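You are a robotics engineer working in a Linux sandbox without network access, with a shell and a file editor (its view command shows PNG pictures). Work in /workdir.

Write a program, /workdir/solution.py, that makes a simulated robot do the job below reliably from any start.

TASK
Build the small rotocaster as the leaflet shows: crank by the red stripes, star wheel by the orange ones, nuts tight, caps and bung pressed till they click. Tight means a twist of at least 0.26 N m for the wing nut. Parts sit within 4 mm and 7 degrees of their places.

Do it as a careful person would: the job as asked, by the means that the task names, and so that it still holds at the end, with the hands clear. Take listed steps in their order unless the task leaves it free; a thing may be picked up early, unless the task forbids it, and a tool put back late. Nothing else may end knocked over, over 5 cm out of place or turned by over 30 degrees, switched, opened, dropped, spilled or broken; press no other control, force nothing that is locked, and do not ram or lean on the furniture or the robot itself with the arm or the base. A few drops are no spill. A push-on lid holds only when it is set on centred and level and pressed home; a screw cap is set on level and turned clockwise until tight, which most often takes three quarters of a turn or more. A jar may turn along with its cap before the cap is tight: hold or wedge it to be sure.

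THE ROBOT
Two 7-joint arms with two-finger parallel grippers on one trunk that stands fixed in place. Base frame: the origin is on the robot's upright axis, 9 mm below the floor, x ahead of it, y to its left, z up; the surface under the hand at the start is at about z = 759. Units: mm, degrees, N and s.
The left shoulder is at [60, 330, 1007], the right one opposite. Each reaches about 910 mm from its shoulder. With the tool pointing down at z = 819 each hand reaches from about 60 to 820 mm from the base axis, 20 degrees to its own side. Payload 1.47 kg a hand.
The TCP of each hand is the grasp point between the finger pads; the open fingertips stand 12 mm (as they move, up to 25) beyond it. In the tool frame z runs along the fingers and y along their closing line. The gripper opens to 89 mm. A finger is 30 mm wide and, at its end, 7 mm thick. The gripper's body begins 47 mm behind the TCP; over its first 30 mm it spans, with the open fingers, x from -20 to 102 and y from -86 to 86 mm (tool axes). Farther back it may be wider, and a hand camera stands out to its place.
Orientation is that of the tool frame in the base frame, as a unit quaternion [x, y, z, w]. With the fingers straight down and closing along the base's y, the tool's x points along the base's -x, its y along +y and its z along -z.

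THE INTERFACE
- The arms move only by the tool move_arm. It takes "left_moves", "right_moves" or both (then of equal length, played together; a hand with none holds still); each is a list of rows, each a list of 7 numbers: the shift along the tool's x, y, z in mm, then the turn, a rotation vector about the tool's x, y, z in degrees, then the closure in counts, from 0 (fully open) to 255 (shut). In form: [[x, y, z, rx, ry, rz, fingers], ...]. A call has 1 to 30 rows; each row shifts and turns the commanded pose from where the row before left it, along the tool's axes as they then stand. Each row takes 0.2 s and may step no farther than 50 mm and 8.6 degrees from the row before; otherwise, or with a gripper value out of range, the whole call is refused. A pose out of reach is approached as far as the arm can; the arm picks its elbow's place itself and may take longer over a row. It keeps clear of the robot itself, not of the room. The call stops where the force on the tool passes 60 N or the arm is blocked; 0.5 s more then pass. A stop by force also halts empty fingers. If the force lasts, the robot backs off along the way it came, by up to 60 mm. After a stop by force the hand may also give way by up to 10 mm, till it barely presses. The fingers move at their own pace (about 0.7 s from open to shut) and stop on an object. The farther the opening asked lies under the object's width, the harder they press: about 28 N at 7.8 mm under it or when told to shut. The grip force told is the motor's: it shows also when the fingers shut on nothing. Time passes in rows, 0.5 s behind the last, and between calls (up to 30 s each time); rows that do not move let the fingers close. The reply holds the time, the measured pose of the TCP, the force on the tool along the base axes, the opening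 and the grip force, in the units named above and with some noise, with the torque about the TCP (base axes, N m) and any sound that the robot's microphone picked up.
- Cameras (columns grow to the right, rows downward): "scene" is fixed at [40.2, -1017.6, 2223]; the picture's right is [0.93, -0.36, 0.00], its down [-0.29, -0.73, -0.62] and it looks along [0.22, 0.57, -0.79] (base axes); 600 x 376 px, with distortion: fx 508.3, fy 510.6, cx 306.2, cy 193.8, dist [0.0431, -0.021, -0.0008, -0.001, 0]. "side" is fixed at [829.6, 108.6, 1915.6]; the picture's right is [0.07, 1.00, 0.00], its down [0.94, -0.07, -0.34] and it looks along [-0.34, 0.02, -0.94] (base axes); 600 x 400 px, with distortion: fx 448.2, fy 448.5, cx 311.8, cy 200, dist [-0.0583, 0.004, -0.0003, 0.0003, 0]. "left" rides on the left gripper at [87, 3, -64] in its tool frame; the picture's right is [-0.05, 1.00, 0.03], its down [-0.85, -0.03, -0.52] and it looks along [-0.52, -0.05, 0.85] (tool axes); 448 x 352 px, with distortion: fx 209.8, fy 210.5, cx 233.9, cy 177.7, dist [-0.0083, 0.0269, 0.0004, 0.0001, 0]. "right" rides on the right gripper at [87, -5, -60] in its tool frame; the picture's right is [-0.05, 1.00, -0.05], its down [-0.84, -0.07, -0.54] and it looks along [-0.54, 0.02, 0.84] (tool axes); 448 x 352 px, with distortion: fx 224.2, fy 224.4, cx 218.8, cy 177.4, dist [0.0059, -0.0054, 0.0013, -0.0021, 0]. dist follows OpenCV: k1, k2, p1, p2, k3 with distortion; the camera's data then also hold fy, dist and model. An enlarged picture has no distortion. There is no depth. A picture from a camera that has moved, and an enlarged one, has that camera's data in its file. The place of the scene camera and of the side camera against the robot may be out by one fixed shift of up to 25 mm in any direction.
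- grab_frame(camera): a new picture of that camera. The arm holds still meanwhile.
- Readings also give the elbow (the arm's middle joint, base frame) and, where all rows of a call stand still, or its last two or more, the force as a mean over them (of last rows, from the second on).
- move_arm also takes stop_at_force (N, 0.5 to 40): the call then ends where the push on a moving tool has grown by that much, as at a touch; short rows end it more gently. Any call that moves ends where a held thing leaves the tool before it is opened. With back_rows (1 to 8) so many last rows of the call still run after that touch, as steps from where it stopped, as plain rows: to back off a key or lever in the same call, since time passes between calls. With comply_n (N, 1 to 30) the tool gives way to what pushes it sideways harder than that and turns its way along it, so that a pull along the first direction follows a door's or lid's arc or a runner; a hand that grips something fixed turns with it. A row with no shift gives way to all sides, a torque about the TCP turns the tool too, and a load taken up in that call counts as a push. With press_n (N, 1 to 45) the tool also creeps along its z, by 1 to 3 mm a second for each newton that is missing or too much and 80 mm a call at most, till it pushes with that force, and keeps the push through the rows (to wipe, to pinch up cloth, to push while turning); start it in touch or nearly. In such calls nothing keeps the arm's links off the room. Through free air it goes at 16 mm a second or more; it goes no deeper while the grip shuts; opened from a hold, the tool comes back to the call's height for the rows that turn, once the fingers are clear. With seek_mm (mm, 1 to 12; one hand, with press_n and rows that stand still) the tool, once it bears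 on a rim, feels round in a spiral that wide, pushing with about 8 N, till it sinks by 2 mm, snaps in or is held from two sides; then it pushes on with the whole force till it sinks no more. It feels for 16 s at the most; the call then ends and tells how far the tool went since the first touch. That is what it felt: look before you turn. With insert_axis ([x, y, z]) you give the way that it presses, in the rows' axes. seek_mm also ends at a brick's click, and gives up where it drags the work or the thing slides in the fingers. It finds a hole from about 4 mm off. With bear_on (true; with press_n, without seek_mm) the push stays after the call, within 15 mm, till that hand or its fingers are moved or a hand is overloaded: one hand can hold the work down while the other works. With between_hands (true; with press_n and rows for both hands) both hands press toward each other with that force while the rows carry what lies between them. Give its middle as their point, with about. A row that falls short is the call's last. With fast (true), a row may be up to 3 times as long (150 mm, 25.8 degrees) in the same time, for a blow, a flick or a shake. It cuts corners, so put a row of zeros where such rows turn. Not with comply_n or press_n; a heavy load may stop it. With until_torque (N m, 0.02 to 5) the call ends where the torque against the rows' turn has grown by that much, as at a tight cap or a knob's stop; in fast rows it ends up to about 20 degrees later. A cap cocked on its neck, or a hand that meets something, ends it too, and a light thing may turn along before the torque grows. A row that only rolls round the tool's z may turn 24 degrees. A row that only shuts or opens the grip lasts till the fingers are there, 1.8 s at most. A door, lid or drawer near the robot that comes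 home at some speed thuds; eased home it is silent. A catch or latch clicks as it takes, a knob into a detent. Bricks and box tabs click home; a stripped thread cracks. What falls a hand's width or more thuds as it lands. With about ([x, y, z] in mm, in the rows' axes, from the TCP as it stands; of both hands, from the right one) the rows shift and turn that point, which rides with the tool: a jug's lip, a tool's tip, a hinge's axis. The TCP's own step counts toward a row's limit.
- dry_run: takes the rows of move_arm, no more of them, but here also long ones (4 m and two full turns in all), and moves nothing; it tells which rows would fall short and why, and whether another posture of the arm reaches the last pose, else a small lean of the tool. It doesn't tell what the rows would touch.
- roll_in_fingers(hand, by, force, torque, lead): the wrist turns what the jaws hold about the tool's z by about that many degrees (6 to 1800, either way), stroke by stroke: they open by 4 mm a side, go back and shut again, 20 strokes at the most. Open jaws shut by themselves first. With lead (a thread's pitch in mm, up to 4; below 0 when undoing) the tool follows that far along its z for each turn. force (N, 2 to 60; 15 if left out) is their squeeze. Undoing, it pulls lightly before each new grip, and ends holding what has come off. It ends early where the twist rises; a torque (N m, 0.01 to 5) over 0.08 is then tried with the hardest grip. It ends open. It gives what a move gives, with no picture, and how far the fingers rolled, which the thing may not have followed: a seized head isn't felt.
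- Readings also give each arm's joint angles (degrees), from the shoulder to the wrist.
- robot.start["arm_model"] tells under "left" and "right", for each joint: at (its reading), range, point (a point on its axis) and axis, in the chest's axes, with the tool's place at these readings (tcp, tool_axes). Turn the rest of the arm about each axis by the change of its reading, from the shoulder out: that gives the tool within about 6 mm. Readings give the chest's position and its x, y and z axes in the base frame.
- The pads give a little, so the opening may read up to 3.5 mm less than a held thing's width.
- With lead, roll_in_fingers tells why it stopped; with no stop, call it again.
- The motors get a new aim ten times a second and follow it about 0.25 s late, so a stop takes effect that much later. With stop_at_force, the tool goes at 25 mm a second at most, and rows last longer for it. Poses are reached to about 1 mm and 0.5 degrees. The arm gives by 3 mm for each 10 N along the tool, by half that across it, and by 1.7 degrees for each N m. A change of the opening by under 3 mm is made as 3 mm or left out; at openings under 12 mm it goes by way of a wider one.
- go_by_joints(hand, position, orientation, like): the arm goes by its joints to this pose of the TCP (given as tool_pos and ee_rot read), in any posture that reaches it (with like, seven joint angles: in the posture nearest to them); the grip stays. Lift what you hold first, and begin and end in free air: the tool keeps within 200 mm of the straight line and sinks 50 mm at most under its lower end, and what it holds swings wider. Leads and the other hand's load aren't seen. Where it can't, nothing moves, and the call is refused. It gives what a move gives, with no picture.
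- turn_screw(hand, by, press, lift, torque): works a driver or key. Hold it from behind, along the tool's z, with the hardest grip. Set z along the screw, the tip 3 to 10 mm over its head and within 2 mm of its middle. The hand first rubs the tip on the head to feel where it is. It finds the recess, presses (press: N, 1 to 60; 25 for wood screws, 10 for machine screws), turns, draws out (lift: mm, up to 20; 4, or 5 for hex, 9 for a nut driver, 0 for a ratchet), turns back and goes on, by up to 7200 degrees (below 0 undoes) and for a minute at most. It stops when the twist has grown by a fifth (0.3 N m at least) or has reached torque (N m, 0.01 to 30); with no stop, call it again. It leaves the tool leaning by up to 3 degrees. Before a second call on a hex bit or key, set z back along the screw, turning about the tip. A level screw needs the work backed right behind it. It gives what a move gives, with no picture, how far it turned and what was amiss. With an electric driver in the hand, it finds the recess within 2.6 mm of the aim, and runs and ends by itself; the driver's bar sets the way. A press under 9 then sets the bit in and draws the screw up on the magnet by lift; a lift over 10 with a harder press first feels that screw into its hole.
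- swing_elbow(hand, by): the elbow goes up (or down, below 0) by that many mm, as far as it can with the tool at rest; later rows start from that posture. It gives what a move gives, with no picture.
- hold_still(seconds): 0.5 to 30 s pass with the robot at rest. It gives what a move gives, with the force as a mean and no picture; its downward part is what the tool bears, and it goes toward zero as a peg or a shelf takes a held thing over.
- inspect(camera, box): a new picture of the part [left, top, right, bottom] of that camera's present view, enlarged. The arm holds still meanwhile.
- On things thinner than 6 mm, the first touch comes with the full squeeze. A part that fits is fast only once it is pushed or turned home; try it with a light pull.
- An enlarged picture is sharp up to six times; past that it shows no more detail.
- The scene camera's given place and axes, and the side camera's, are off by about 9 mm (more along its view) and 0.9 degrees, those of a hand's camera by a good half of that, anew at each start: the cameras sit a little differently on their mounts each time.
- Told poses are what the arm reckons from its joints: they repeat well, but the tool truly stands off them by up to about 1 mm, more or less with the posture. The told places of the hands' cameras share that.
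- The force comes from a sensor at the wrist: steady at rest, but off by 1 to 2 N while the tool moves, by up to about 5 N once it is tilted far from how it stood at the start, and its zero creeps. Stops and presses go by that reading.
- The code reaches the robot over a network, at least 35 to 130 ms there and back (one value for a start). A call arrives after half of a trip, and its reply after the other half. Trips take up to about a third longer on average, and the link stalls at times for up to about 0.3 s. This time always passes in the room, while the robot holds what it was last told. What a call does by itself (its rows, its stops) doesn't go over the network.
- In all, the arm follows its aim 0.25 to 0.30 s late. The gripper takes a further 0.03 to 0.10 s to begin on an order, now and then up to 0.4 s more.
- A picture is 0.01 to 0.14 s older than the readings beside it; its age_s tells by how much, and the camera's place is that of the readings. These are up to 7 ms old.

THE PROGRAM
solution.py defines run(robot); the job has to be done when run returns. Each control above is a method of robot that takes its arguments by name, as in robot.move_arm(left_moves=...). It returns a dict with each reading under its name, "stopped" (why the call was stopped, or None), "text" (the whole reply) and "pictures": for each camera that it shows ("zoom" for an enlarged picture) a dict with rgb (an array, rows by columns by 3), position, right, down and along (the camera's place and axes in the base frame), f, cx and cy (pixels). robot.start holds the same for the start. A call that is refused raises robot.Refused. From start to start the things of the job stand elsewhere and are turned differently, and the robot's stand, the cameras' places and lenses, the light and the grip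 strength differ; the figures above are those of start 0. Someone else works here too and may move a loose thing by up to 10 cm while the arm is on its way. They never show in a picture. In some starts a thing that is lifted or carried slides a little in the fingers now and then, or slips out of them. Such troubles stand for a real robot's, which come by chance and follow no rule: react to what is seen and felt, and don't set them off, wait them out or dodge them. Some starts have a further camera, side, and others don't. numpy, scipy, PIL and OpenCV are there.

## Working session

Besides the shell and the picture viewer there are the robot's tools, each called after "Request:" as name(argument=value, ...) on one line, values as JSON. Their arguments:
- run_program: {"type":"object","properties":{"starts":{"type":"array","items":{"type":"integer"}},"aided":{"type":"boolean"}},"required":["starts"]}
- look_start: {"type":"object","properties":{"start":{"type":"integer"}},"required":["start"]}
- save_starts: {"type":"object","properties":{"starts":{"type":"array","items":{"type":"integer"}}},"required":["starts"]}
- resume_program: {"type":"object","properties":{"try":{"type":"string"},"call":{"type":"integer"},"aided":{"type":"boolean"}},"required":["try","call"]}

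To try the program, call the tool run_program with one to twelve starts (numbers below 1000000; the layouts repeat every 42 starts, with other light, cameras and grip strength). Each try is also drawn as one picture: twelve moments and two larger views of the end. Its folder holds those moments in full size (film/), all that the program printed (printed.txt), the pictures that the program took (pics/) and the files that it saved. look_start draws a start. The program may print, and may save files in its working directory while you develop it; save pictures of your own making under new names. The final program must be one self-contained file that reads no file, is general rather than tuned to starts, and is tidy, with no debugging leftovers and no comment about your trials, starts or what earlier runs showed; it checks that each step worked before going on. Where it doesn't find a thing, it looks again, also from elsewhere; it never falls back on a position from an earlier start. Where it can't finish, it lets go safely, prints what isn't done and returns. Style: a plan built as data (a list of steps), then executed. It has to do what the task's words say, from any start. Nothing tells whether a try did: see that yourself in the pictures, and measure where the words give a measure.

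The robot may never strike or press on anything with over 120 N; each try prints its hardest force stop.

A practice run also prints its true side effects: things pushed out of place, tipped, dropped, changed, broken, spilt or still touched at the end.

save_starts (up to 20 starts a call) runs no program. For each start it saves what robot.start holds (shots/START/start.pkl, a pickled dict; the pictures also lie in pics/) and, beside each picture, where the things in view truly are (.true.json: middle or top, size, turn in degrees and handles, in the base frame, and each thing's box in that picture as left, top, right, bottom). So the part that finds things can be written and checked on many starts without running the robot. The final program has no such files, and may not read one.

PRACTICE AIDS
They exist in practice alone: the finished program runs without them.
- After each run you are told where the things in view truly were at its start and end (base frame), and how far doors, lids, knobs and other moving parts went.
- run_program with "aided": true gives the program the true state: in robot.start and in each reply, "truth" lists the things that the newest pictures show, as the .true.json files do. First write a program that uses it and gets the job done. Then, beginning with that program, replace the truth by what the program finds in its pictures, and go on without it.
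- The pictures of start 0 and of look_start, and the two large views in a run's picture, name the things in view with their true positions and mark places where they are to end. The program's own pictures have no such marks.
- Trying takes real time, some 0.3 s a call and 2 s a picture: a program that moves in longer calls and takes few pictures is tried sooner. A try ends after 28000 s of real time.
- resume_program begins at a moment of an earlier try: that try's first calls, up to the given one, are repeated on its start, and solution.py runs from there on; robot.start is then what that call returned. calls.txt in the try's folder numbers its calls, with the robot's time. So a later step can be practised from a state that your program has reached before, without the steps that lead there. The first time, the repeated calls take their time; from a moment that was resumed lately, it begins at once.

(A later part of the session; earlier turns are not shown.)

```bash
cd /workdir && cat src/d_arm.py src/e_bench.py
```

```text
# ---------------------------------------------------------------------------
# An arm with its gripper and camera
# ---------------------------------------------------------------------------

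FULL_GAP = 88.8
DOWN = np.diag([1.0, -1.0, -1.0])


class Trouble(Exception):
    """Something didn't work out; the step is looked at afresh."""


def tool_axes(yaw, lean=(0, 0, 0)):
    """Fingers down with the camera toward `yaw`, then leaning by a rotation vector."""
    return turn(lean) @ turn(Z * yaw) @ DOWN


def yaw_and_lean(T):
    lean = unit(np.cross(-Z, T[:3, 2])) * angle(-Z, T[:3, 2])
    return heading(turn(-lean) @ T[:3, 0]), lean


def tip_reach(gap):
    """How far the fingertips stand beyond the TCP; the fingers swing on links."""
    return np.sqrt(55 ** 2 - ((gap - 18) / 2) ** 2) - 29.9


def hand_boxes(gap):
    """The hand as (low corner, high corner) boxes in the tool frame; the first four are the fingers."""
    tip, half = tip_reach(gap), gap / 2
    finger = np.array([[(-16, half, tip - 42), (16, half + 7, tip)],
                       [(-8.5, half, tip - 46), (8.5, half + 13.5, tip - 8)],
                       [(-14, half + 1, tip - 75), (14, half + 26, tip - 41)],
                       [(-14, half + 1, tip - 85), (14, half + 38, tip - 49)],
                       [(-8, half + 1, tip - 95), (8, min(half + 51, 86), tip - 57)]])
    other = (finger * [1, -1, 1])
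    fingers = np.stack([finger, np.sort(other, axis=1)], 1).reshape(-1, 2, 3)
    body = [[(-24, -52, -80), (24, 52, -47)], [(-40, -52, -160), (40, 52, -80)],
            [(-60, -17, -127), (-30, 17, -76)], [(70, -22, -108), (112, 22, -64)],
            [(35, -8, -130), (80, 8, -88)], [(-46, -46, -290), (46, 46, -160)]]
    return np.vstack([fingers, body])


def box_corners(boxes):
    picks = np.array(list(itertools.product((0, 1), repeat=3)))
    return boxes[:, picks, [0, 1, 2]].reshape(-1, 3)


def box_distance(boxes, points):
    """The least distance between any of the boxes and any of the points."""
    if not len(points):
        return np.inf
    apart = np.maximum(np.maximum(boxes[:, None, 0] - points, points - boxes[:, None, 1]), 0)
    return np.sqrt(np.einsum("bpj,bpj->bp", apart, apart).min())


class Arm:
    def __init__(self, robot, side):
        self.robot, self.side, self.reading = robot, side, robot.start
        self.outward = 1 if side == "left" else -1
        model = robot.start["arm_model"][side]
        chest = pose(robot.start["chest position"], np.array(robot.start["chest axes"]).T)
        self.zero, self.limits = np.array(model["at"]), np.array(model["range"])
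        self.pivots, self.axes = carry(chest, model["point"]), unit(model["axis"]) @ chest[:3, :3].T
        self.zero_tool = chest @ pose(model["tcp"], np.array(model["tool_axes"]).T)
        self.shoulder = self.pivots[0]
        self.lens = View(robot.start["pictures"][side], self.tool)
        self.told_mount = self.mount = self.lens.mount
        self.aim, self.doubt, self.closure = self.tool, 1.0, 0
        self.parking = pose((260, self.outward * 620, 1120), tool_axes(self.outward * 57))
        self.load, self.hold, self.idle_force, self.heard = None, None, np.zeros(3), ""

    @property
    def tool(self):
        return pose(self.read("tool_pos"), Rotation.from_quat(self.read("ee_rot")).as_matrix())

    @property
    def gap(self):
        return float(self.read("finger_gap"))

    @property
    def force(self):
        return np.array(self.reading.get(self.side + "_mean force", self.read("contact_force")))

    def read(self, name):
        return np.array(self.reading[f"{self.side}_{name}"], float)

    # Kinematics

    def chain(self, joints):
        """The tool's pose and each joint's pivot and axis at these joint angles."""
        R, p, pivots, axes = np.eye(3), np.zeros(3), [], []
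        for pivot, axis, by in zip(self.pivots, self.axes, joints - self.zero):
            pivots.append(R @ pivot + p)
            axes.append(R @ axis)
            R = R @ turn(axis * by)
            p = pivots[-1] - R @ pivot
        return pose(p, R) @ self.zero_tool, np.array(pivots), np.array(axes)

    def solve(self, T, joints):
        """Joint angles near the given ones that put the tool at T, or None."""
        weights = np.array([1, 1, 1, 4, 4, 4])
        for _ in range(30):
            tool, pivots, axes = self.chain(joints)
            error = twist_between(tool, T) * weights
            if np.abs(error).max() < 0.5:
                return joints
            J = np.c_[np.radians(np.cross(axes, tool[:3, 3] - pivots)), axes].T * weights[:, None]
            step = J.T @ np.linalg.solve(J @ J.T + 0.02 * np.eye(6), error)
            joints = joints + step / max(1, np.abs(step).max() / 20)
        return None

    def bearing(self, T):
        return heading(T[:3, 3] - self.shoulder)

    def posture(self, T):
        """The elbow-up joint angles for a tool pose, or None if it is out of easy reach."""
        wrist = T[:3, 3] - 247 * T[:3, 2] - self.shoulder
        if np.linalg.norm(wrist) > 720:
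            return None
        bearing = heading(wrist)
        roll = wrap(yaw_and_lean(T)[0] - bearing)
        joints = self.solve(T, np.array([-self.outward * bearing, 10, 0, 105, 0, 65, self.outward * roll]))
        if joints is None:
            return None
        joints[6] = wrap(joints[6])
        return joints if self.slack(joints) > 0 else None

    def slack(self, joints):
        """How many degrees the joints keep from their ends, the elbow from being stretched."""
        ends = np.minimum(joints - self.limits[:, 0], self.limits[:, 1] - joints)
        return min(ends.min() - 4, ends[6] - 12, joints[3] - 40, 140 - joints[5])

    def strained(self):
        """Whether the elbow has wandered far from where it belongs."""
        easy = self.posture(self.aim)
        return easy is not None and np.linalg.norm(self.chain(easy)[1][3] - self.read("elbow")) > 70

    def within_reach(self, T):
        """T, drawn toward the shoulder or pushed off it as far as the wrist needs."""
        wrist = T[:3, 3] - 247 * T[:3, 2] - self.shoulder
        out, farthest = np.hypot(*wrist[:2]), np.sqrt(max(655 ** 2 - wrist[2] ** 2, 250 ** 2))
        if not 210 < out < farthest and self.posture(T) is None:
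            return shifted(T, unit(wrist * [1, 1, 0]) * (np.clip(out, 210, farthest) - out))
        return T

    def between(self, A, B):
        """Poses on the way from A to B, rolling the way round that the wrist can."""
        (yaw_a, lean_a), (yaw_b, lean_b) = yaw_and_lean(A), yaw_and_lean(B)
        joints = self.posture(B)
        rolls = [self.outward * self.read("joint angles")[6], 0 if joints is None else self.outward * joints[6]]
        yaw_a, yaw_b = [self.bearing(T) + roll + wrap(yaw - self.bearing(T) - roll)
                        for T, yaw, roll in zip((A, B), (yaw_a, yaw_b), rolls)]
        turning = np.hypot(yaw_b - yaw_a, np.linalg.norm(lean_b - lean_a))
        share = np.linspace(0, 1, int(max(np.linalg.norm(B[:3, 3] - A[:3, 3]) / 35, turning / 7.5)) + 2)
        return [pose(A[:3, 3] + k * (B[:3, 3] - A[:3, 3]),
                     tool_axes(yaw_a + k * (yaw_b - yaw_a), lean_a + k * (lean_b - lean_a))) for k in share]

    # Moving

    def rows(self, path, stride):
        """Rows of move_arm that lead from the commanded pose through the poses of the path."""
        rows, here = [], self.aim
        for T in path:
            shift, by = T[:3, 3] - here[:3, 3], rotvec(inverse(here) @ T)
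            n = int(np.ceil(max(np.linalg.norm(shift) / stride, np.linalg.norm(by) / 8.4) - 1e-6))
            rows += [[*shift / n @ here[:3, :3] @ turn(by * i / n), *by / n] for i in range(n)]
            here = T
        return rows

    def set_gap(self, gap):
        """The opening that the fingers take from the next move on."""
        self.closure = int(np.clip(round(255 * (1 - gap / FULL_GAP)), 0, 255))

    def send(self, rows, **options):
        rows = [[float(v) for v in row] + [self.closure] for row in rows]
        self.reading = self.robot.move_arm(**{self.side + "_moves": rows}, **options)
        self.heard += self.reading["text"]
        return self.reading["stopped"]

    def move(self, *path, stride=45, **options):
        """Goes through free air; True unless something stopped it."""
        rows = self.rows(path, stride) + [[0] * 6]
        self.doubt += (0.003 * np.linalg.norm(path[-1][:3, 3] - self.aim[:3, 3])) ** 2 + 1e-3
        self.aim = path[-1]
        if any(self.send(rows[i:i + 30], **options) for i in range(0, len(rows), 30)):
            self.aim, self.doubt = self.tool, 1.0
            return False
        miss = twist_between(self.aim, self.tool)
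        arrived = np.abs(miss).max() < 2.5 or self.doubt > 5
        gain = self.doubt / (self.doubt + 0.12) if arrived else 1.0
        self.aim = nudged(self.aim, miss * np.repeat([gain, max(gain, 0.5)], 3))
        self.doubt = 0.12 * gain
        return arrived

    def settle(self, T, point, way):
        """Goes to T, and tries again while this point of the tool ends off the line along `way`."""
        for _ in range(4):
            self.move(T)
            miss = carry(T, point) - carry(self.tool, point)
            if np.linalg.norm(np.cross(miss, way)) < 0.35:
                return
            T = shifted(T, -0.4 * way)

    def advance(self, way, distance, force):
        """Goes straight on till it is pushed back with this force; True if it was."""
        n = int(np.clip(distance / 4, 1, 29)) + 1
        touched = self.send([[*way @ self.aim[:3, :3] * distance / n, 0, 0, 0]] * n, stop_at_force=force)
        gone = (self.tool - self.aim)[:3, 3] @ way if touched else distance
        self.aim = shifted(self.aim, way * gone)
        return bool(touched)

    def press(self, way, force, seconds=1.0, **options):
        """Pushes along `way` with this force, then eases off."""
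        self.send([[0] * 6] * int(seconds * 5), press_n=force, insert_axis=(way @ self.aim[:3, :3]).tolist(), **options)
        reached = self.tool
        give = (self.force - self.idle_force) @ reached[:3, :3] * [0.15, 0.15, 0.3]
        self.aim, self.doubt = reached @ pose(-give), 1.0
        self.move(reached)
        return reached

    def grip(self, gap):
        self.set_gap(gap)
        self.send([[0] * 6] * 2)

    def raise_elbow(self):
        self.reading = self.robot.swing_elbow(hand=self.side, by=200)

    def rejoin(self, T):
        """Goes to T by the joints, ending elbow-up."""
        if self.posture(T) is None:
            raise Trouble(f"a pose is out of the {self.side} arm's reach")
        self.reading = self.robot.go_by_joints(
            hand=self.side, position=T[:3, 3].tolist(), like=self.posture(T).tolist(),
            orientation=Rotation.from_matrix(T[:3, :3]).as_quat().tolist())
        self.aim, self.doubt = self.tool, 1.0

    # Looking

    def fingers(self, gap=None):
        """The fingers as a shape, a little enlarged, to tell what they hide."""
        boxes = hand_boxes(self.gap if gap is None else gap)[:6] + [[-1.2], [1.2]]
        return Screen([box(*extents.T) for extents in boxes])

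    def picture(self, window=None):
        """A picture from the hand: all of it, or the window (left, top, right, bottom) enlarged."""
        if window is None:
            picture = self.robot.grab_frame(camera=self.side)["pictures"][self.side]
        else:
            window = [int(round(v)) for v in window]
            picture = self.robot.inspect(camera=self.side, box=window)["pictures"]["zoom"]
        view = View(picture, camera_pose(picture) @ inverse(self.told_mount), self.mount)
        view.arm, view.screens = self, [(self.fingers(), view.carrier)]
        return view

    def look(self, points, margin=1.25):
        """An enlarged picture that takes in these points."""
        size = self.lens.size
        pixels = np.clip(self.lens.project(points, self.tool @ self.mount), 0, size)
        half = size * np.clip((np.ptp(pixels, axis=0) * margin / size).max(), 1 / 6, 0.995) / 2
        middle = np.clip((pixels.min(0) + pixels.max(0)) / 2, half, size - half)
        return self.picture([*middle - half, *middle + half])

    def with_camera_at(self, eye, R):
        return pose(eye - R @ self.mount[:3, 3], R)
# ---------------------------------------------------------------------------
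# The bench: what stands on it, and how to get about without touching it
# ---------------------------------------------------------------------------

CELL, CORNER, CELLS = 5, np.array([-100, -1000]), (280, 400)
USUAL_TABLE = 750


def cells(points):
    return tuple(np.clip((points[:, :2] - CORNER) / CELL + 0.5, 0, np.array(CELLS) - 1).astype(int).T)


def cell_points(z):
    return np.dstack([*(np.indices(CELLS) * CELL + CORNER[:, None, None]), np.full(CELLS, z)])


@functools.lru_cache(maxsize=None)
def hand_points(gap):
    """Points at most 45 mm apart throughout the hand."""
    return np.vstack([list(itertools.product(*[np.linspace(a, b, int((b - a) / 45) + 2) for a, b in extents.T]))
                      for extents in hand_boxes(gap)])


class Thing:
    def __init__(self, name, shape, T):
        self.name, self.shape, self.pose, self.built = name, shape, T, False

    @property
    def middle(self):
        return carry(self.pose, self.shape.middle)


class Obstacles:
    """The table, the robot's trunk and some things, as they stand at one moment."""

    def __init__(self, things, table):
        self.things, self.table = things, table
        self.points = np.vstack([np.zeros((1, 3))] + [carry(thing.pose, thing.shape.skin) for thing in things])
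        heights = np.full(CELLS, table + (0 if things else 200), np.float32)
        heights[cell_points(0)[..., 0] < 110] = 1080
        np.maximum.at(heights, cells(self.points), self.points[:, 2])
        self.heights = cv2.dilate(heights, cv2.getStructuringElement(cv2.MORPH_ELLIPSE, (13, 13)))

    def clearance(self, T, gap):
        """How far the hand at T keeps from everything, up to 25 mm."""
        boxes = hand_boxes(gap)
        corners = carry(T, box_corners(boxes))
        near = ((self.points > corners.min(0) - 25) & (self.points < corners.max(0) + 25)).all(1)
        room = min(25, corners[:, 2].min() - self.table, box_distance(boxes, carry(inverse(T), self.points[near])))
        for thing in self.things:
            near = np.linalg.norm(corners - thing.middle, axis=1) < thing.shape.radius + room
            if room > 0 and near.any():
                room = min(room, thing.shape.outside(carry(inverse(thing.pose), corners[near])))
        return room

    def rise(self, T, points):
        """How far the tool must rise from T for these points of its frame to pass over everything."""
        points = carry(T, points)
        return max((self.heights[cells(points)] - points[:, 2]).max() + 22, 0)


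class Bench:
    def __init__(self, robot):
        self.arms = [Arm(robot, side) for side in ("left", "right")]
        self.things, self.placed, self.active = [], {}, None
        self.table, self.scale, self.shapes, self.bare = USUAL_TABLE, 1.0, {}, np.zeros(CELLS, np.float32)

    def shape(self, name):
        if (name, self.scale) not in self.shapes:
            self.shapes[name, self.scale] = Shape(LEAFLET) if name == "leaflet" else Shape(SOLIDS[name], self.scale)
        return self.shapes[name, self.scale]

    def sized(self, T):
        """A pose within the nominal kit, for the kit at hand."""
        return pose(T[:3, 3] * self.scale, T[:3, :3])

    def add(self, name, T):
        self.things.append(Thing(name, self.shape(name), T))
        return self.things[-1]

    def named(self, name):
        return [thing for thing in self.things if thing.name == name]

    def screens(self, *left_out):
        return [(thing.shape, thing.pose) for thing in self.things if thing not in left_out]

    def obstacles(self, *left_out):
        return Obstacles([thing for thing in self.things if thing not in left_out], self.table)

    def route(self, arm, T):
        """Poses that lead up from where the hand is, over everything on the way, and down to T."""
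        obstacles, points = self.obstacles(arm.load), np.vstack([hand_points(0), hand_points(int(arm.gap))])
        if arm.load:
            points = np.vstack([points, carry(arm.hold, arm.load.shape.skin[::3])])
        path = arm.between(arm.aim, T)
        rises = np.array([obstacles.rise(P, points) for P in path])
        levels = rises + [P[2, 3] for P in path]
        levels = np.minimum(np.maximum.accumulate(levels), np.maximum.accumulate(levels[::-1])[::-1])
        path = [shifted(P, Z * (level - P[2, 3])) for P, level in zip(path, levels)]
        inner = [arm.within_reach(P) for P in path[1:-1]]
        return [path[0], *[shifted(P, Z * obstacles.rise(P, points)) for P in inner], path[-1], T]

    def travel(self, arm, T):
        """Takes the hand to T, a pose with free air above it, once the other arm is out of the way."""
        if self.active not in (None, arm):
            self.park(self.active)
        self.active, path = arm, self.route(arm, T)
        if not arm.move(*path[:-1]) or arm.strained():
            if np.linalg.norm(arm.aim[:3, 3] - path[-2][:3, 3]) > 40:
                raise Trouble(f"the {arm.side} arm was held up on its way")
            arm.rejoin(path[-2])
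        if path[-2][2, 3] > T[2, 3] + 0.5 and not arm.move(T):
            raise Trouble(f"the {arm.side} hand can't get down to its place")

    def park(self, arm):
        self.travel(arm, arm.parking)
        self.active = None
```

```bash
cd /workdir && cat src/f_survey.py src/g_planning.py src/i_plan.py
```

```text
# ---------------------------------------------------------------------------
# Looking over the bench
# ---------------------------------------------------------------------------

# Where the cameras look down from, each as (x, y to the arm's own side, roll).
FIRST_LOOK = [(350, 500, -45), (600, 575, 45), (550, 425, -90), (600, 125, -90), (500, 125, -45)]
SECOND_LOOK = [(450, 550, 90), (720, 450, -45), (700, 220, 0), (450, 275, 0), (350, 80, 45)]
# Close views of the board, each as (roll, lean sideways, lean outward).
CALIBRATION_LOOKS = [(-135, 0, 0), (-90, 32, 0), (-45, 0, -15), (0, 0, -40), (45, -32, 0), (90, 0, 20), (135, 0, -10)]
TALL_PARTS = ["inner frame", "rest", "upright"]
CREDIBLE = 0.36


def looking_down(arm, eye, roll):
    """The tool pose that has the camera at the eye, or as near as it gets, looking about straight down."""
    R = turn(Z * (heading(eye - arm.shoulder) + arm.outward * roll)) @ tool_axes(0, Y * -30)
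    return arm.within_reach(arm.with_camera_at(eye, R))


def look_over(bench, places):
    views = []
    for arm in sorted(bench.arms, key=lambda arm: arm is not bench.active):
        arm.set_gap(0)
        for x, y, roll in places:
            bench.travel(arm, looking_down(arm, np.array([x, y * arm.outward, bench.table + 440]), roll))
            views.append(arm.picture())
    return views


def ranked(shape, poses, views, screens, kind):
    """(merit, pose) for each of the poses once it is fitted to all views; the best comes first."""
    results, slack = [], 5 + shape.radius / 12
    for T in poses:
        T = fit(shape, T, views, on_table(0.6 * slack, min(10, 400 / shape.radius)), screens, slack)
        usual = max(T[2, :3] @ R @ up for R in kind.symmetry for up in kind.ups) > 0.95
        results.append((merit(shape, T, views, screens) * (1 if usual else 0.85), T))
    return sorted(results, key=lambda result: -result[0])


def calibrate(bench, views):
    """Fits the board's place, the kit's size, the table's height and the cameras' mounts together."""
    board, sightings = bench.placed["board"], []
    for view in views:
        T, screens = board.pose, bench.screens(board)
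        for slack in (25, 8):
            T = fit(board.shape, T, [view], np.array([1, 1, 1, 0.1, 0.1, 0.1]) * slack / 2.5, screens, slack)
        points = board.shape.points[visible_edges(view, board.shape, T, screens)[0]]
        if len(points) > 350 and support(board.shape, T, [view], screens) > 0.68:
            sightings.append((view, points[::30] / bench.scale, view.project(carry(T, points[::30]))))
    spread = np.r_[20, 20, 20, 5, 0.1, np.tile([5, 5, 6, 0.5, 0.5, 0.5], 2)]

    def unpack(x):
        x = x * spread
        mounts = {arm: nudged(arm.told_mount, twist) for arm, twist in zip(bench.arms, x[5:].reshape(2, 6))}
        return nudged(board.pose, [*x[:3], 0, 0, x[3]]), bench.scale + x[4], mounts

    def misses(x):
        T, scale, mounts = unpack(x)
        return np.concatenate([x / 4] + [
            (view.project(carry(T, points * scale), view.carrier @ mounts[view.arm]) - pixels).ravel()
            * view.grain(board.middle) / (0.2 + 0.001 * np.linalg.norm(view.eye - board.middle))
            for view, points, pixels in sightings])

    board.pose, bench.scale, mounts = unpack(least_squares(misses, 0 * spread, loss="soft_l1").x)
    board.shape, bench.table = bench.shape("board"), board.pose[2, 3]
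    for view in views:
        view.mount = view.arm.mount = mounts[view.arm]


def find_board(bench, views):
    """Finds the board while neither its size nor the table's height is known."""
    shape, kind, best = bench.shape("board"), Kind(1, "red", SINGLE), (0.25, None, None)
    for view in sorted(views, key=lambda view: -(view.palette["wood"] * view.palette.over_table).sum())[:4]:
        for T in distinct(spot(view, shape, kind, [Z], [bench.table], []), shape, kind, 3):
            for slack in (25, 10):
                T = fit(shape, T, [view], [slack / 2, slack / 2, slack, 0.5, 0.5, 2], slack=slack)
            best = max(best, (merit(shape, T, [view], []), T, view.eye), key=lambda entry: entry[0])
    _, T, eye = best
    if T is not None:
        bench.scale = (eye[2] - bench.table) / (eye[2] - T[2, 3])
        T = pose(eye + (T[:3, 3] - eye) * bench.scale, turn(Z * heading(T[:3, 0])))
        bench.placed["board"] = bench.add("board", T)
        calibrate(bench, views)
    return T is not None


def map_table(bench, views):
    """Notes where bare table was seen, and finds the leaflet by the gap that its foot leaves in that."""
    points = cell_points(bench.table)
    for view in views:
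        pixels = view.project(points)
        bare = view.palette["table"] * view.palette.over_table * ~blind(view, [])
        bench.bare = np.maximum(bench.bare, sample(bare, pixels) * view.shows(pixels))
    evidence, best = np.float32(bench.bare > 0.5), (-np.inf, None)
    board = bench.placed["board"]
    paint(evidence, np.array(cells(carry(board.pose, board.shape.vertices))[::-1]).T, 0.6)
    for yaw in range(-30, 31, 3):
        offsets = np.dstack([*(np.indices((121, 121)) - 60) * CELL]) @ turn(Z * yaw)[:2, :2]
        ahead, aside = offsets[..., 0], np.abs(offsets[..., 1])
        zones = [(-2, (ahead > 0) & (ahead < 180) & (aside < 207)), (1, (ahead < 0) & (ahead > -30) & (aside < 207)),
                 (1, (ahead > 0) & (ahead < 150) & (aside > 207) & (aside < 240))]
        scores = cv2.filter2D(evidence, -1, sum(weight * zone / zone.sum() for weight, zone in zones))
        _, score, _, at = cv2.minMaxLoc(scores)
        best = max(best, (score, pose(points[at[::-1]], turn(Z * yaw))), key=lambda entry: entry[0])
    bench.add("leaflet", fit(bench.shape("leaflet"), best[1], views, on_table(8, 2), bench.screens(), 15))


def find_rack(bench, views):
    shape, kind, screens = bench.shape("full rack"), Kind(1, "wood", SINGLE), bench.screens()
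    trials = [trial for view in views for trial in spot(view, shape, kind, [Z], [bench.table], screens)]
    for score, T in ranked(shape, distinct(trials, shape, kind, 4), views, screens, kind)[:1]:
        if score > CREDIBLE:
            bench.add("rack", T)


def candidates(bench, name, views, thorough, left_out=()):
    """(merit, pose) for all that looks like this part and is no other known thing; the best comes first."""
    shape, kind, results = bench.shape(name), KINDS[name], []
    for rack in bench.named("rack"):
        places = [rack.pose @ bench.sized(T) for part, T in RACK_PLACES if part == name]
        results += ranked(shape, places, views, bench.screens(rack, *left_out), kind)
    if thorough or sum(score > CREDIBLE for score, _ in results) < kind.count:
        grounds = [(bench.table, ())] + [(bench.table + 21 * bench.scale, [bench.placed["board"]])] * thorough
        for level, ground in grounds:
            screens, ups = bench.screens(*ground, *left_out), kind.ups + kind.odd_ups * thorough
            trials = [(score, T) for view in views for score, T in spot(view, shape, kind, ups, [level], screens)
                      if on_board(bench, carry(T, shape.middle)) == bool(ground)]
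            results += ranked(shape, distinct(trials, shape, kind, 4 * kind.count + 3), views, screens, kind)
    return sorted(results, key=lambda result: -result[0])


def on_board(bench, point):
    board = bench.placed["board"]
    return bool((np.abs(carry(inverse(board.pose), point)) < board.shape.vertices.max(0))[:2].all())


def missing(bench):
    return [name for name, kind in KINDS.items() if len(bench.named(name)) < kind.count]


def find_parts(bench, views, names, thorough=False):
    """Adds the parts that the views show and that are not known yet."""
    if not bench.named("rack"):
        find_rack(bench, views)
    for name in names:
        for score, T in candidates(bench, name, views, thorough):
            middle = carry(T, bench.shape(name).middle)
            if score > CREDIBLE and name in missing(bench) and all(
                    np.linalg.norm(middle - other.middle) > min(other.shape.radius, 40) for other in bench.named(name)):
                bench.add(name, T).score = score


def board_close_ups(bench, arm):
    board, obstacles = bench.placed["board"], bench.obstacles()
    toward = turn(Z * arm.bearing(board.pose))
    for roll, sideways, outward in CALIBRATION_LOOKS:
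        R = toward @ tool_axes(roll, (sideways, outward, 0))
        T = arm.with_camera_at(board.middle - 170 * R @ unit([-0.3, 0, 1]), R)
        for _ in range(2):
            T = arm.within_reach(T)
            T = shifted(T, Z * obstacles.rise(shifted(T, -12 * Z), hand_points(0)))
        if arm.posture(T) is not None:
            bench.travel(arm, T)
            yield arm.look(carry(board.pose, board.shape.vertices), 1.0)


def survey(bench):
    """Finds everything on the bench and calibrates the hand cameras."""
    for arm in bench.arms:
        arm.move(shifted(arm.aim, Z * max(1080 - arm.aim[2, 3], 1)))
        arm.rejoin(arm.parking)
    views = look_over(bench, FIRST_LOOK)
    if not find_board(bench, views):
        views += look_over(bench, SECOND_LOOK)
        if not find_board(bench, views):
            raise Trouble("the base board is nowhere to be seen")
    map_table(bench, views)
    find_parts(bench, views, TALL_PARTS)
    close_ups = [view for arm in bench.arms[::-1] for view in board_close_ups(bench, arm)]
    for _ in range(2):
        calibrate(bench, views + close_ups)
    del bench.things[1:]
    map_table(bench, views)
    find_parts(bench, views, KINDS)
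    if missing(bench):
        find_parts(bench, views + look_over(bench, SECOND_LOOK), missing(bench), thorough=True)
# ---------------------------------------------------------------------------
# Choosing the arm and the grip
# ---------------------------------------------------------------------------

# A point between the pads, the closing line, the width there, how far the fingertips may go past
# the point, and how much worse this grip is than the best.
Grip = collections.namedtuple("Grip", "point axis width deepest cost", defaults=(0,))
CAP_GRIPS = [Grip((0, 0, 11), X, 38.6, 8), Grip((0, 0, 14), Y, 14.2, 5.5, 1)]
GRIPS = {
    "peg": [Grip((0, 0, 38), Y, 14, 14)],
    "rest": [Grip((0, 0, 102), Y, 36, 20)],
    "upright": [Grip((0, 0, 125), Y, 15, 20), Grip((0, 0, 134), X, 28, 8, 2)],
    "outer frame": [grip for a, b in itertools.product((1, -1), repeat=2) for grip in (
        Grip((106.5 * a, 38 * b, 17), X, 14.2, 14), Grip((36 * a, 78.1 * b, 8), Y, 14, 5.5, 3))],
    "inner frame": [Grip((x, y, 17), Y, 12.1, 14) for x in (-28, 28) for y in (-52.15, 52.15)],
    "blue cap": CAP_GRIPS, "black cap": CAP_GRIPS,
    "crank": [Grip((35, -52, 0), Y, 17.8, 5.5), Grip((7.8, 0, 0), X, 15.6, 5.5, 2)],
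    "star wheel": [Grip((0, 0, 17), X, 42.4, 36), Grip((0, 0, 13), Y, 14, 14, 1)],
    "lower mould": [Grip((0, 0, 16), Y, 53.8, 11), Grip((0, 0, 16), X, 69.8, 11, 1)],
    "upper mould": [Grip((0, 0, 16), Y, 53.8, 11), Grip((0, 0, 16), X, 69.8, 11, 1)],
    "batten": [Grip((0, 0, 5.5), Y, 32, 3.5), Grip((28, 0, 5.5), Y, 32, 3.5, 3)],
    "wing nut": [Grip((0, 0, 16), Y, 3.2, 3.5)],
    "bung": [Grip((0, 0, 18), Y, 18, 8)],
}
DEPTHS, SIDE_SHIFTS = (36, 20, 14, 11, 8, 5.5, 3.5, 1.5), (0, -6, 6, -11, 11)
MOST_LEAN = 62

# hold is the part's pose in the tool frame; start and goal are its poses before and after.
Transfer = collections.namedtuple("Transfer", "cost arm hold width start goal")


def alike(thing, T):
    """All poses in which the thing looks as it does at T."""
    middle = thing.shape.middle
    return [T @ pose(middle - R @ middle, R) for R in KINDS[thing.name].symmetry]


def lean_cost(R):
    """Leaning is bad, the more so with the camera low; pads that slope can't be trusted."""
    lean = angle(R[:3, 2], -Z)
    return (lean / 18) ** 2 + 4 * min(R[2, 0], 0) ** 2 if lean < MOST_LEAN and abs(R[2, 1]) < 0.3 else np.inf


def reach_cost(arm, T, rise):
    """How awkward T and the way down to it are for the arm."""
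    slack = np.inf
    for P in (T, shifted(T, Z * rise)):
        joints = arm.posture(P)
        if joints is None:
            return np.inf
        slack = min(slack, arm.slack(joints))
    return max(20 - slack, 0) * 0.2


def room_cost(obstacles, T, width, back=0 * Z):
    """How tight it is for the hand at T, shut and a little open, coming from above and then from `back`."""
    room = obstacles.clearance(T, width)
    for offset in (0 * Z, back + 12 * Z, back + 35 * Z, back + 80 * Z) + (back,) * bool(back.any()):
        if room > 1.2:
            room = min(room, obstacles.clearance(shifted(T, offset), width + 9))
    return max(4 - room, 0) if room > 1.2 else np.inf


def orientations(grip):
    """The ways in which the tool may point at a grip, as rotations within the part."""
    for side, tilt in itertools.product((1, -1), np.arange(0, 360, 7.5)):
        y, z = side * grip.axis, turn(grip.axis * tilt) @ -Z
        yield np.column_stack([np.cross(y, z), y, z])


def plan_transfer(bench, thing, start, goal, back=0 * Z, worst=45.0, arms=None):
    """The best way to take the thing at start and set it at goal with one grip, or None."""
    obstacles, itself = bench.obstacles(thing), Obstacles([Thing(thing.name, thing.shape, np.eye(4))], -1e3)
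    ends, options, best = [alike(thing, start), alike(thing, goal)], [], None
    for grip in GRIPS[thing.name]:
        for R in orientations(grip):
            leans = [[(lean_cost(T[:3, :3] @ R), T) for T in poses] for poses in ends]
            options.append((grip.cost + sum(min(cost for cost, _ in end) for end in leans), grip, R, leans))
    for least, grip, R, leans in sorted(options, key=lambda option: option[0]):
        width, point = grip.width * bench.scale, np.array(grip.point) * bench.scale
        seats = sorted((0.15 * abs(aside) + 3 * np.log(grip.deepest / depth + 1) - 2,
                        pose(point + R @ [aside, 0, depth * bench.scale - tip_reach(width)], R).tolist())
                       for depth in DEPTHS if depth <= grip.deepest for aside in SIDE_SHIFTS)
        for arm in arms or bench.arms:
            if least >= worst:
                return best
            reachable = [reachable_ends(arm, obstacles, thing, end, np.array(seats[0][1])) for end in leans]
            for seat_cost, G in seats if all(reachable) else ():
                G, total, chosen = np.array(G), grip.cost + seat_cost, []
                if total + reachable[0][0][0] + reachable[1][0][0] >= worst or itself.clearance(G, width + 3) < 1:
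                    continue
                for end, way_in in zip(reachable, (0 * Z, back)):
                    cost, T = roomiest(obstacles, end, G, width, way_in, worst - total)
                    total, chosen = total + cost, chosen + [T]
                if total < worst:
                    worst, best = total - 0.3, Transfer(total, arm, inverse(G), width, *chosen)
    return best


def reachable_ends(arm, obstacles, thing, ends, G):
    """(cost, pose) for those of the part's poses at which the arm can hold it by G; the best comes first."""
    points = np.vstack([hand_points(40), carry(inverse(G), thing.shape.vertices)])
    ends = [(cost + reach_cost(arm, T @ G, max(obstacles.rise(T @ G, points), 50)), T)
            for cost, T in ends if cost < np.inf]
    return sorted((end for end in ends if end[0] < np.inf), key=lambda end: end[0])


def roomiest(obstacles, ends, G, width, back, worst):
    best = (np.inf, None)
    for cost, T in ends:
        if cost < min(best[0] - 0.3, worst):
            best = min(best, (cost + room_cost(obstacles, T @ G, width, back), T), key=lambda end: end[0])
    return best
# ---------------------------------------------------------------------------
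# The build, in the leaflet's order
# ---------------------------------------------------------------------------

# A part goes to the pose `at` within its host. It goes in along `way` (in the host's axes), and first
# meets the host `depth` mm short of its place. `finish` tells how it is made fast.
Step = collections.namedtuple("Step", "label part host at depth finish way", defaults=("set", -Z))
ACROSS = turn(Z * 90)
PLAN = [
    Step("peg", "peg", "board", pose((22, 0, 6)), 15),
    Step("orange-side rest", "rest", "board", pose((0, -68.1, 11)), 10),
    Step("plain-side rest", "rest", "board", pose((0, 68.1, 11)), 10),
    Step("red-side upright", "upright", "board", pose((130.1, 0, 11), ACROSS), 32),
    Step("plain-side upright", "upright", "board", pose((-130.1, 0, 11), ACROSS), 32),
    Step("outer frame", "outer frame", "board", pose((0, 0, 130)), 12),
    Step("inner frame", "inner frame", "outer frame", pose(), 12),
    Step("red-side blue cap", "blue cap", "red-side upright", pose((0, 0, 134)), 8, "click"),
    Step("plain-side blue cap", "blue cap", "plain-side upright", pose((0, 0, 134)), 8, "click"),
    Step("orange-side black cap", "black cap", "outer frame", pose((0, -78.1, 14.8)), 8, "click"),
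    Step("plain-side black cap", "black cap", "outer frame", pose((0, 78.1, 14.8)), 8, "click"),
    Step("crank", "crank", "outer frame", pose((143, 0, 18)), 18, "push", -X),
    Step("star wheel", "star wheel", "inner frame", pose((0, -98, 18)), 18, "push", Y),
    Step("lower mould", "lower mould", "inner frame", pose((0, 0, 6)), 8),
    Step("upper mould", "upper mould", "lower mould", pose((0, 0, 21.8)), 6),
    Step("batten", "batten", "inner frame", pose((0, 0, 49.6)), 19),
    Step("first wing nut", "wing nut", "inner frame", pose((50.2, 0, 59.6)), 9, "screw"),
    Step("second wing nut", "wing nut", "inner frame", pose((-50.2, 0, 59.6)), 9, "screw"),
    Step("bung", "bung", "upper mould", pose((0, 0, 21.8)), 16, "click"),
]
```

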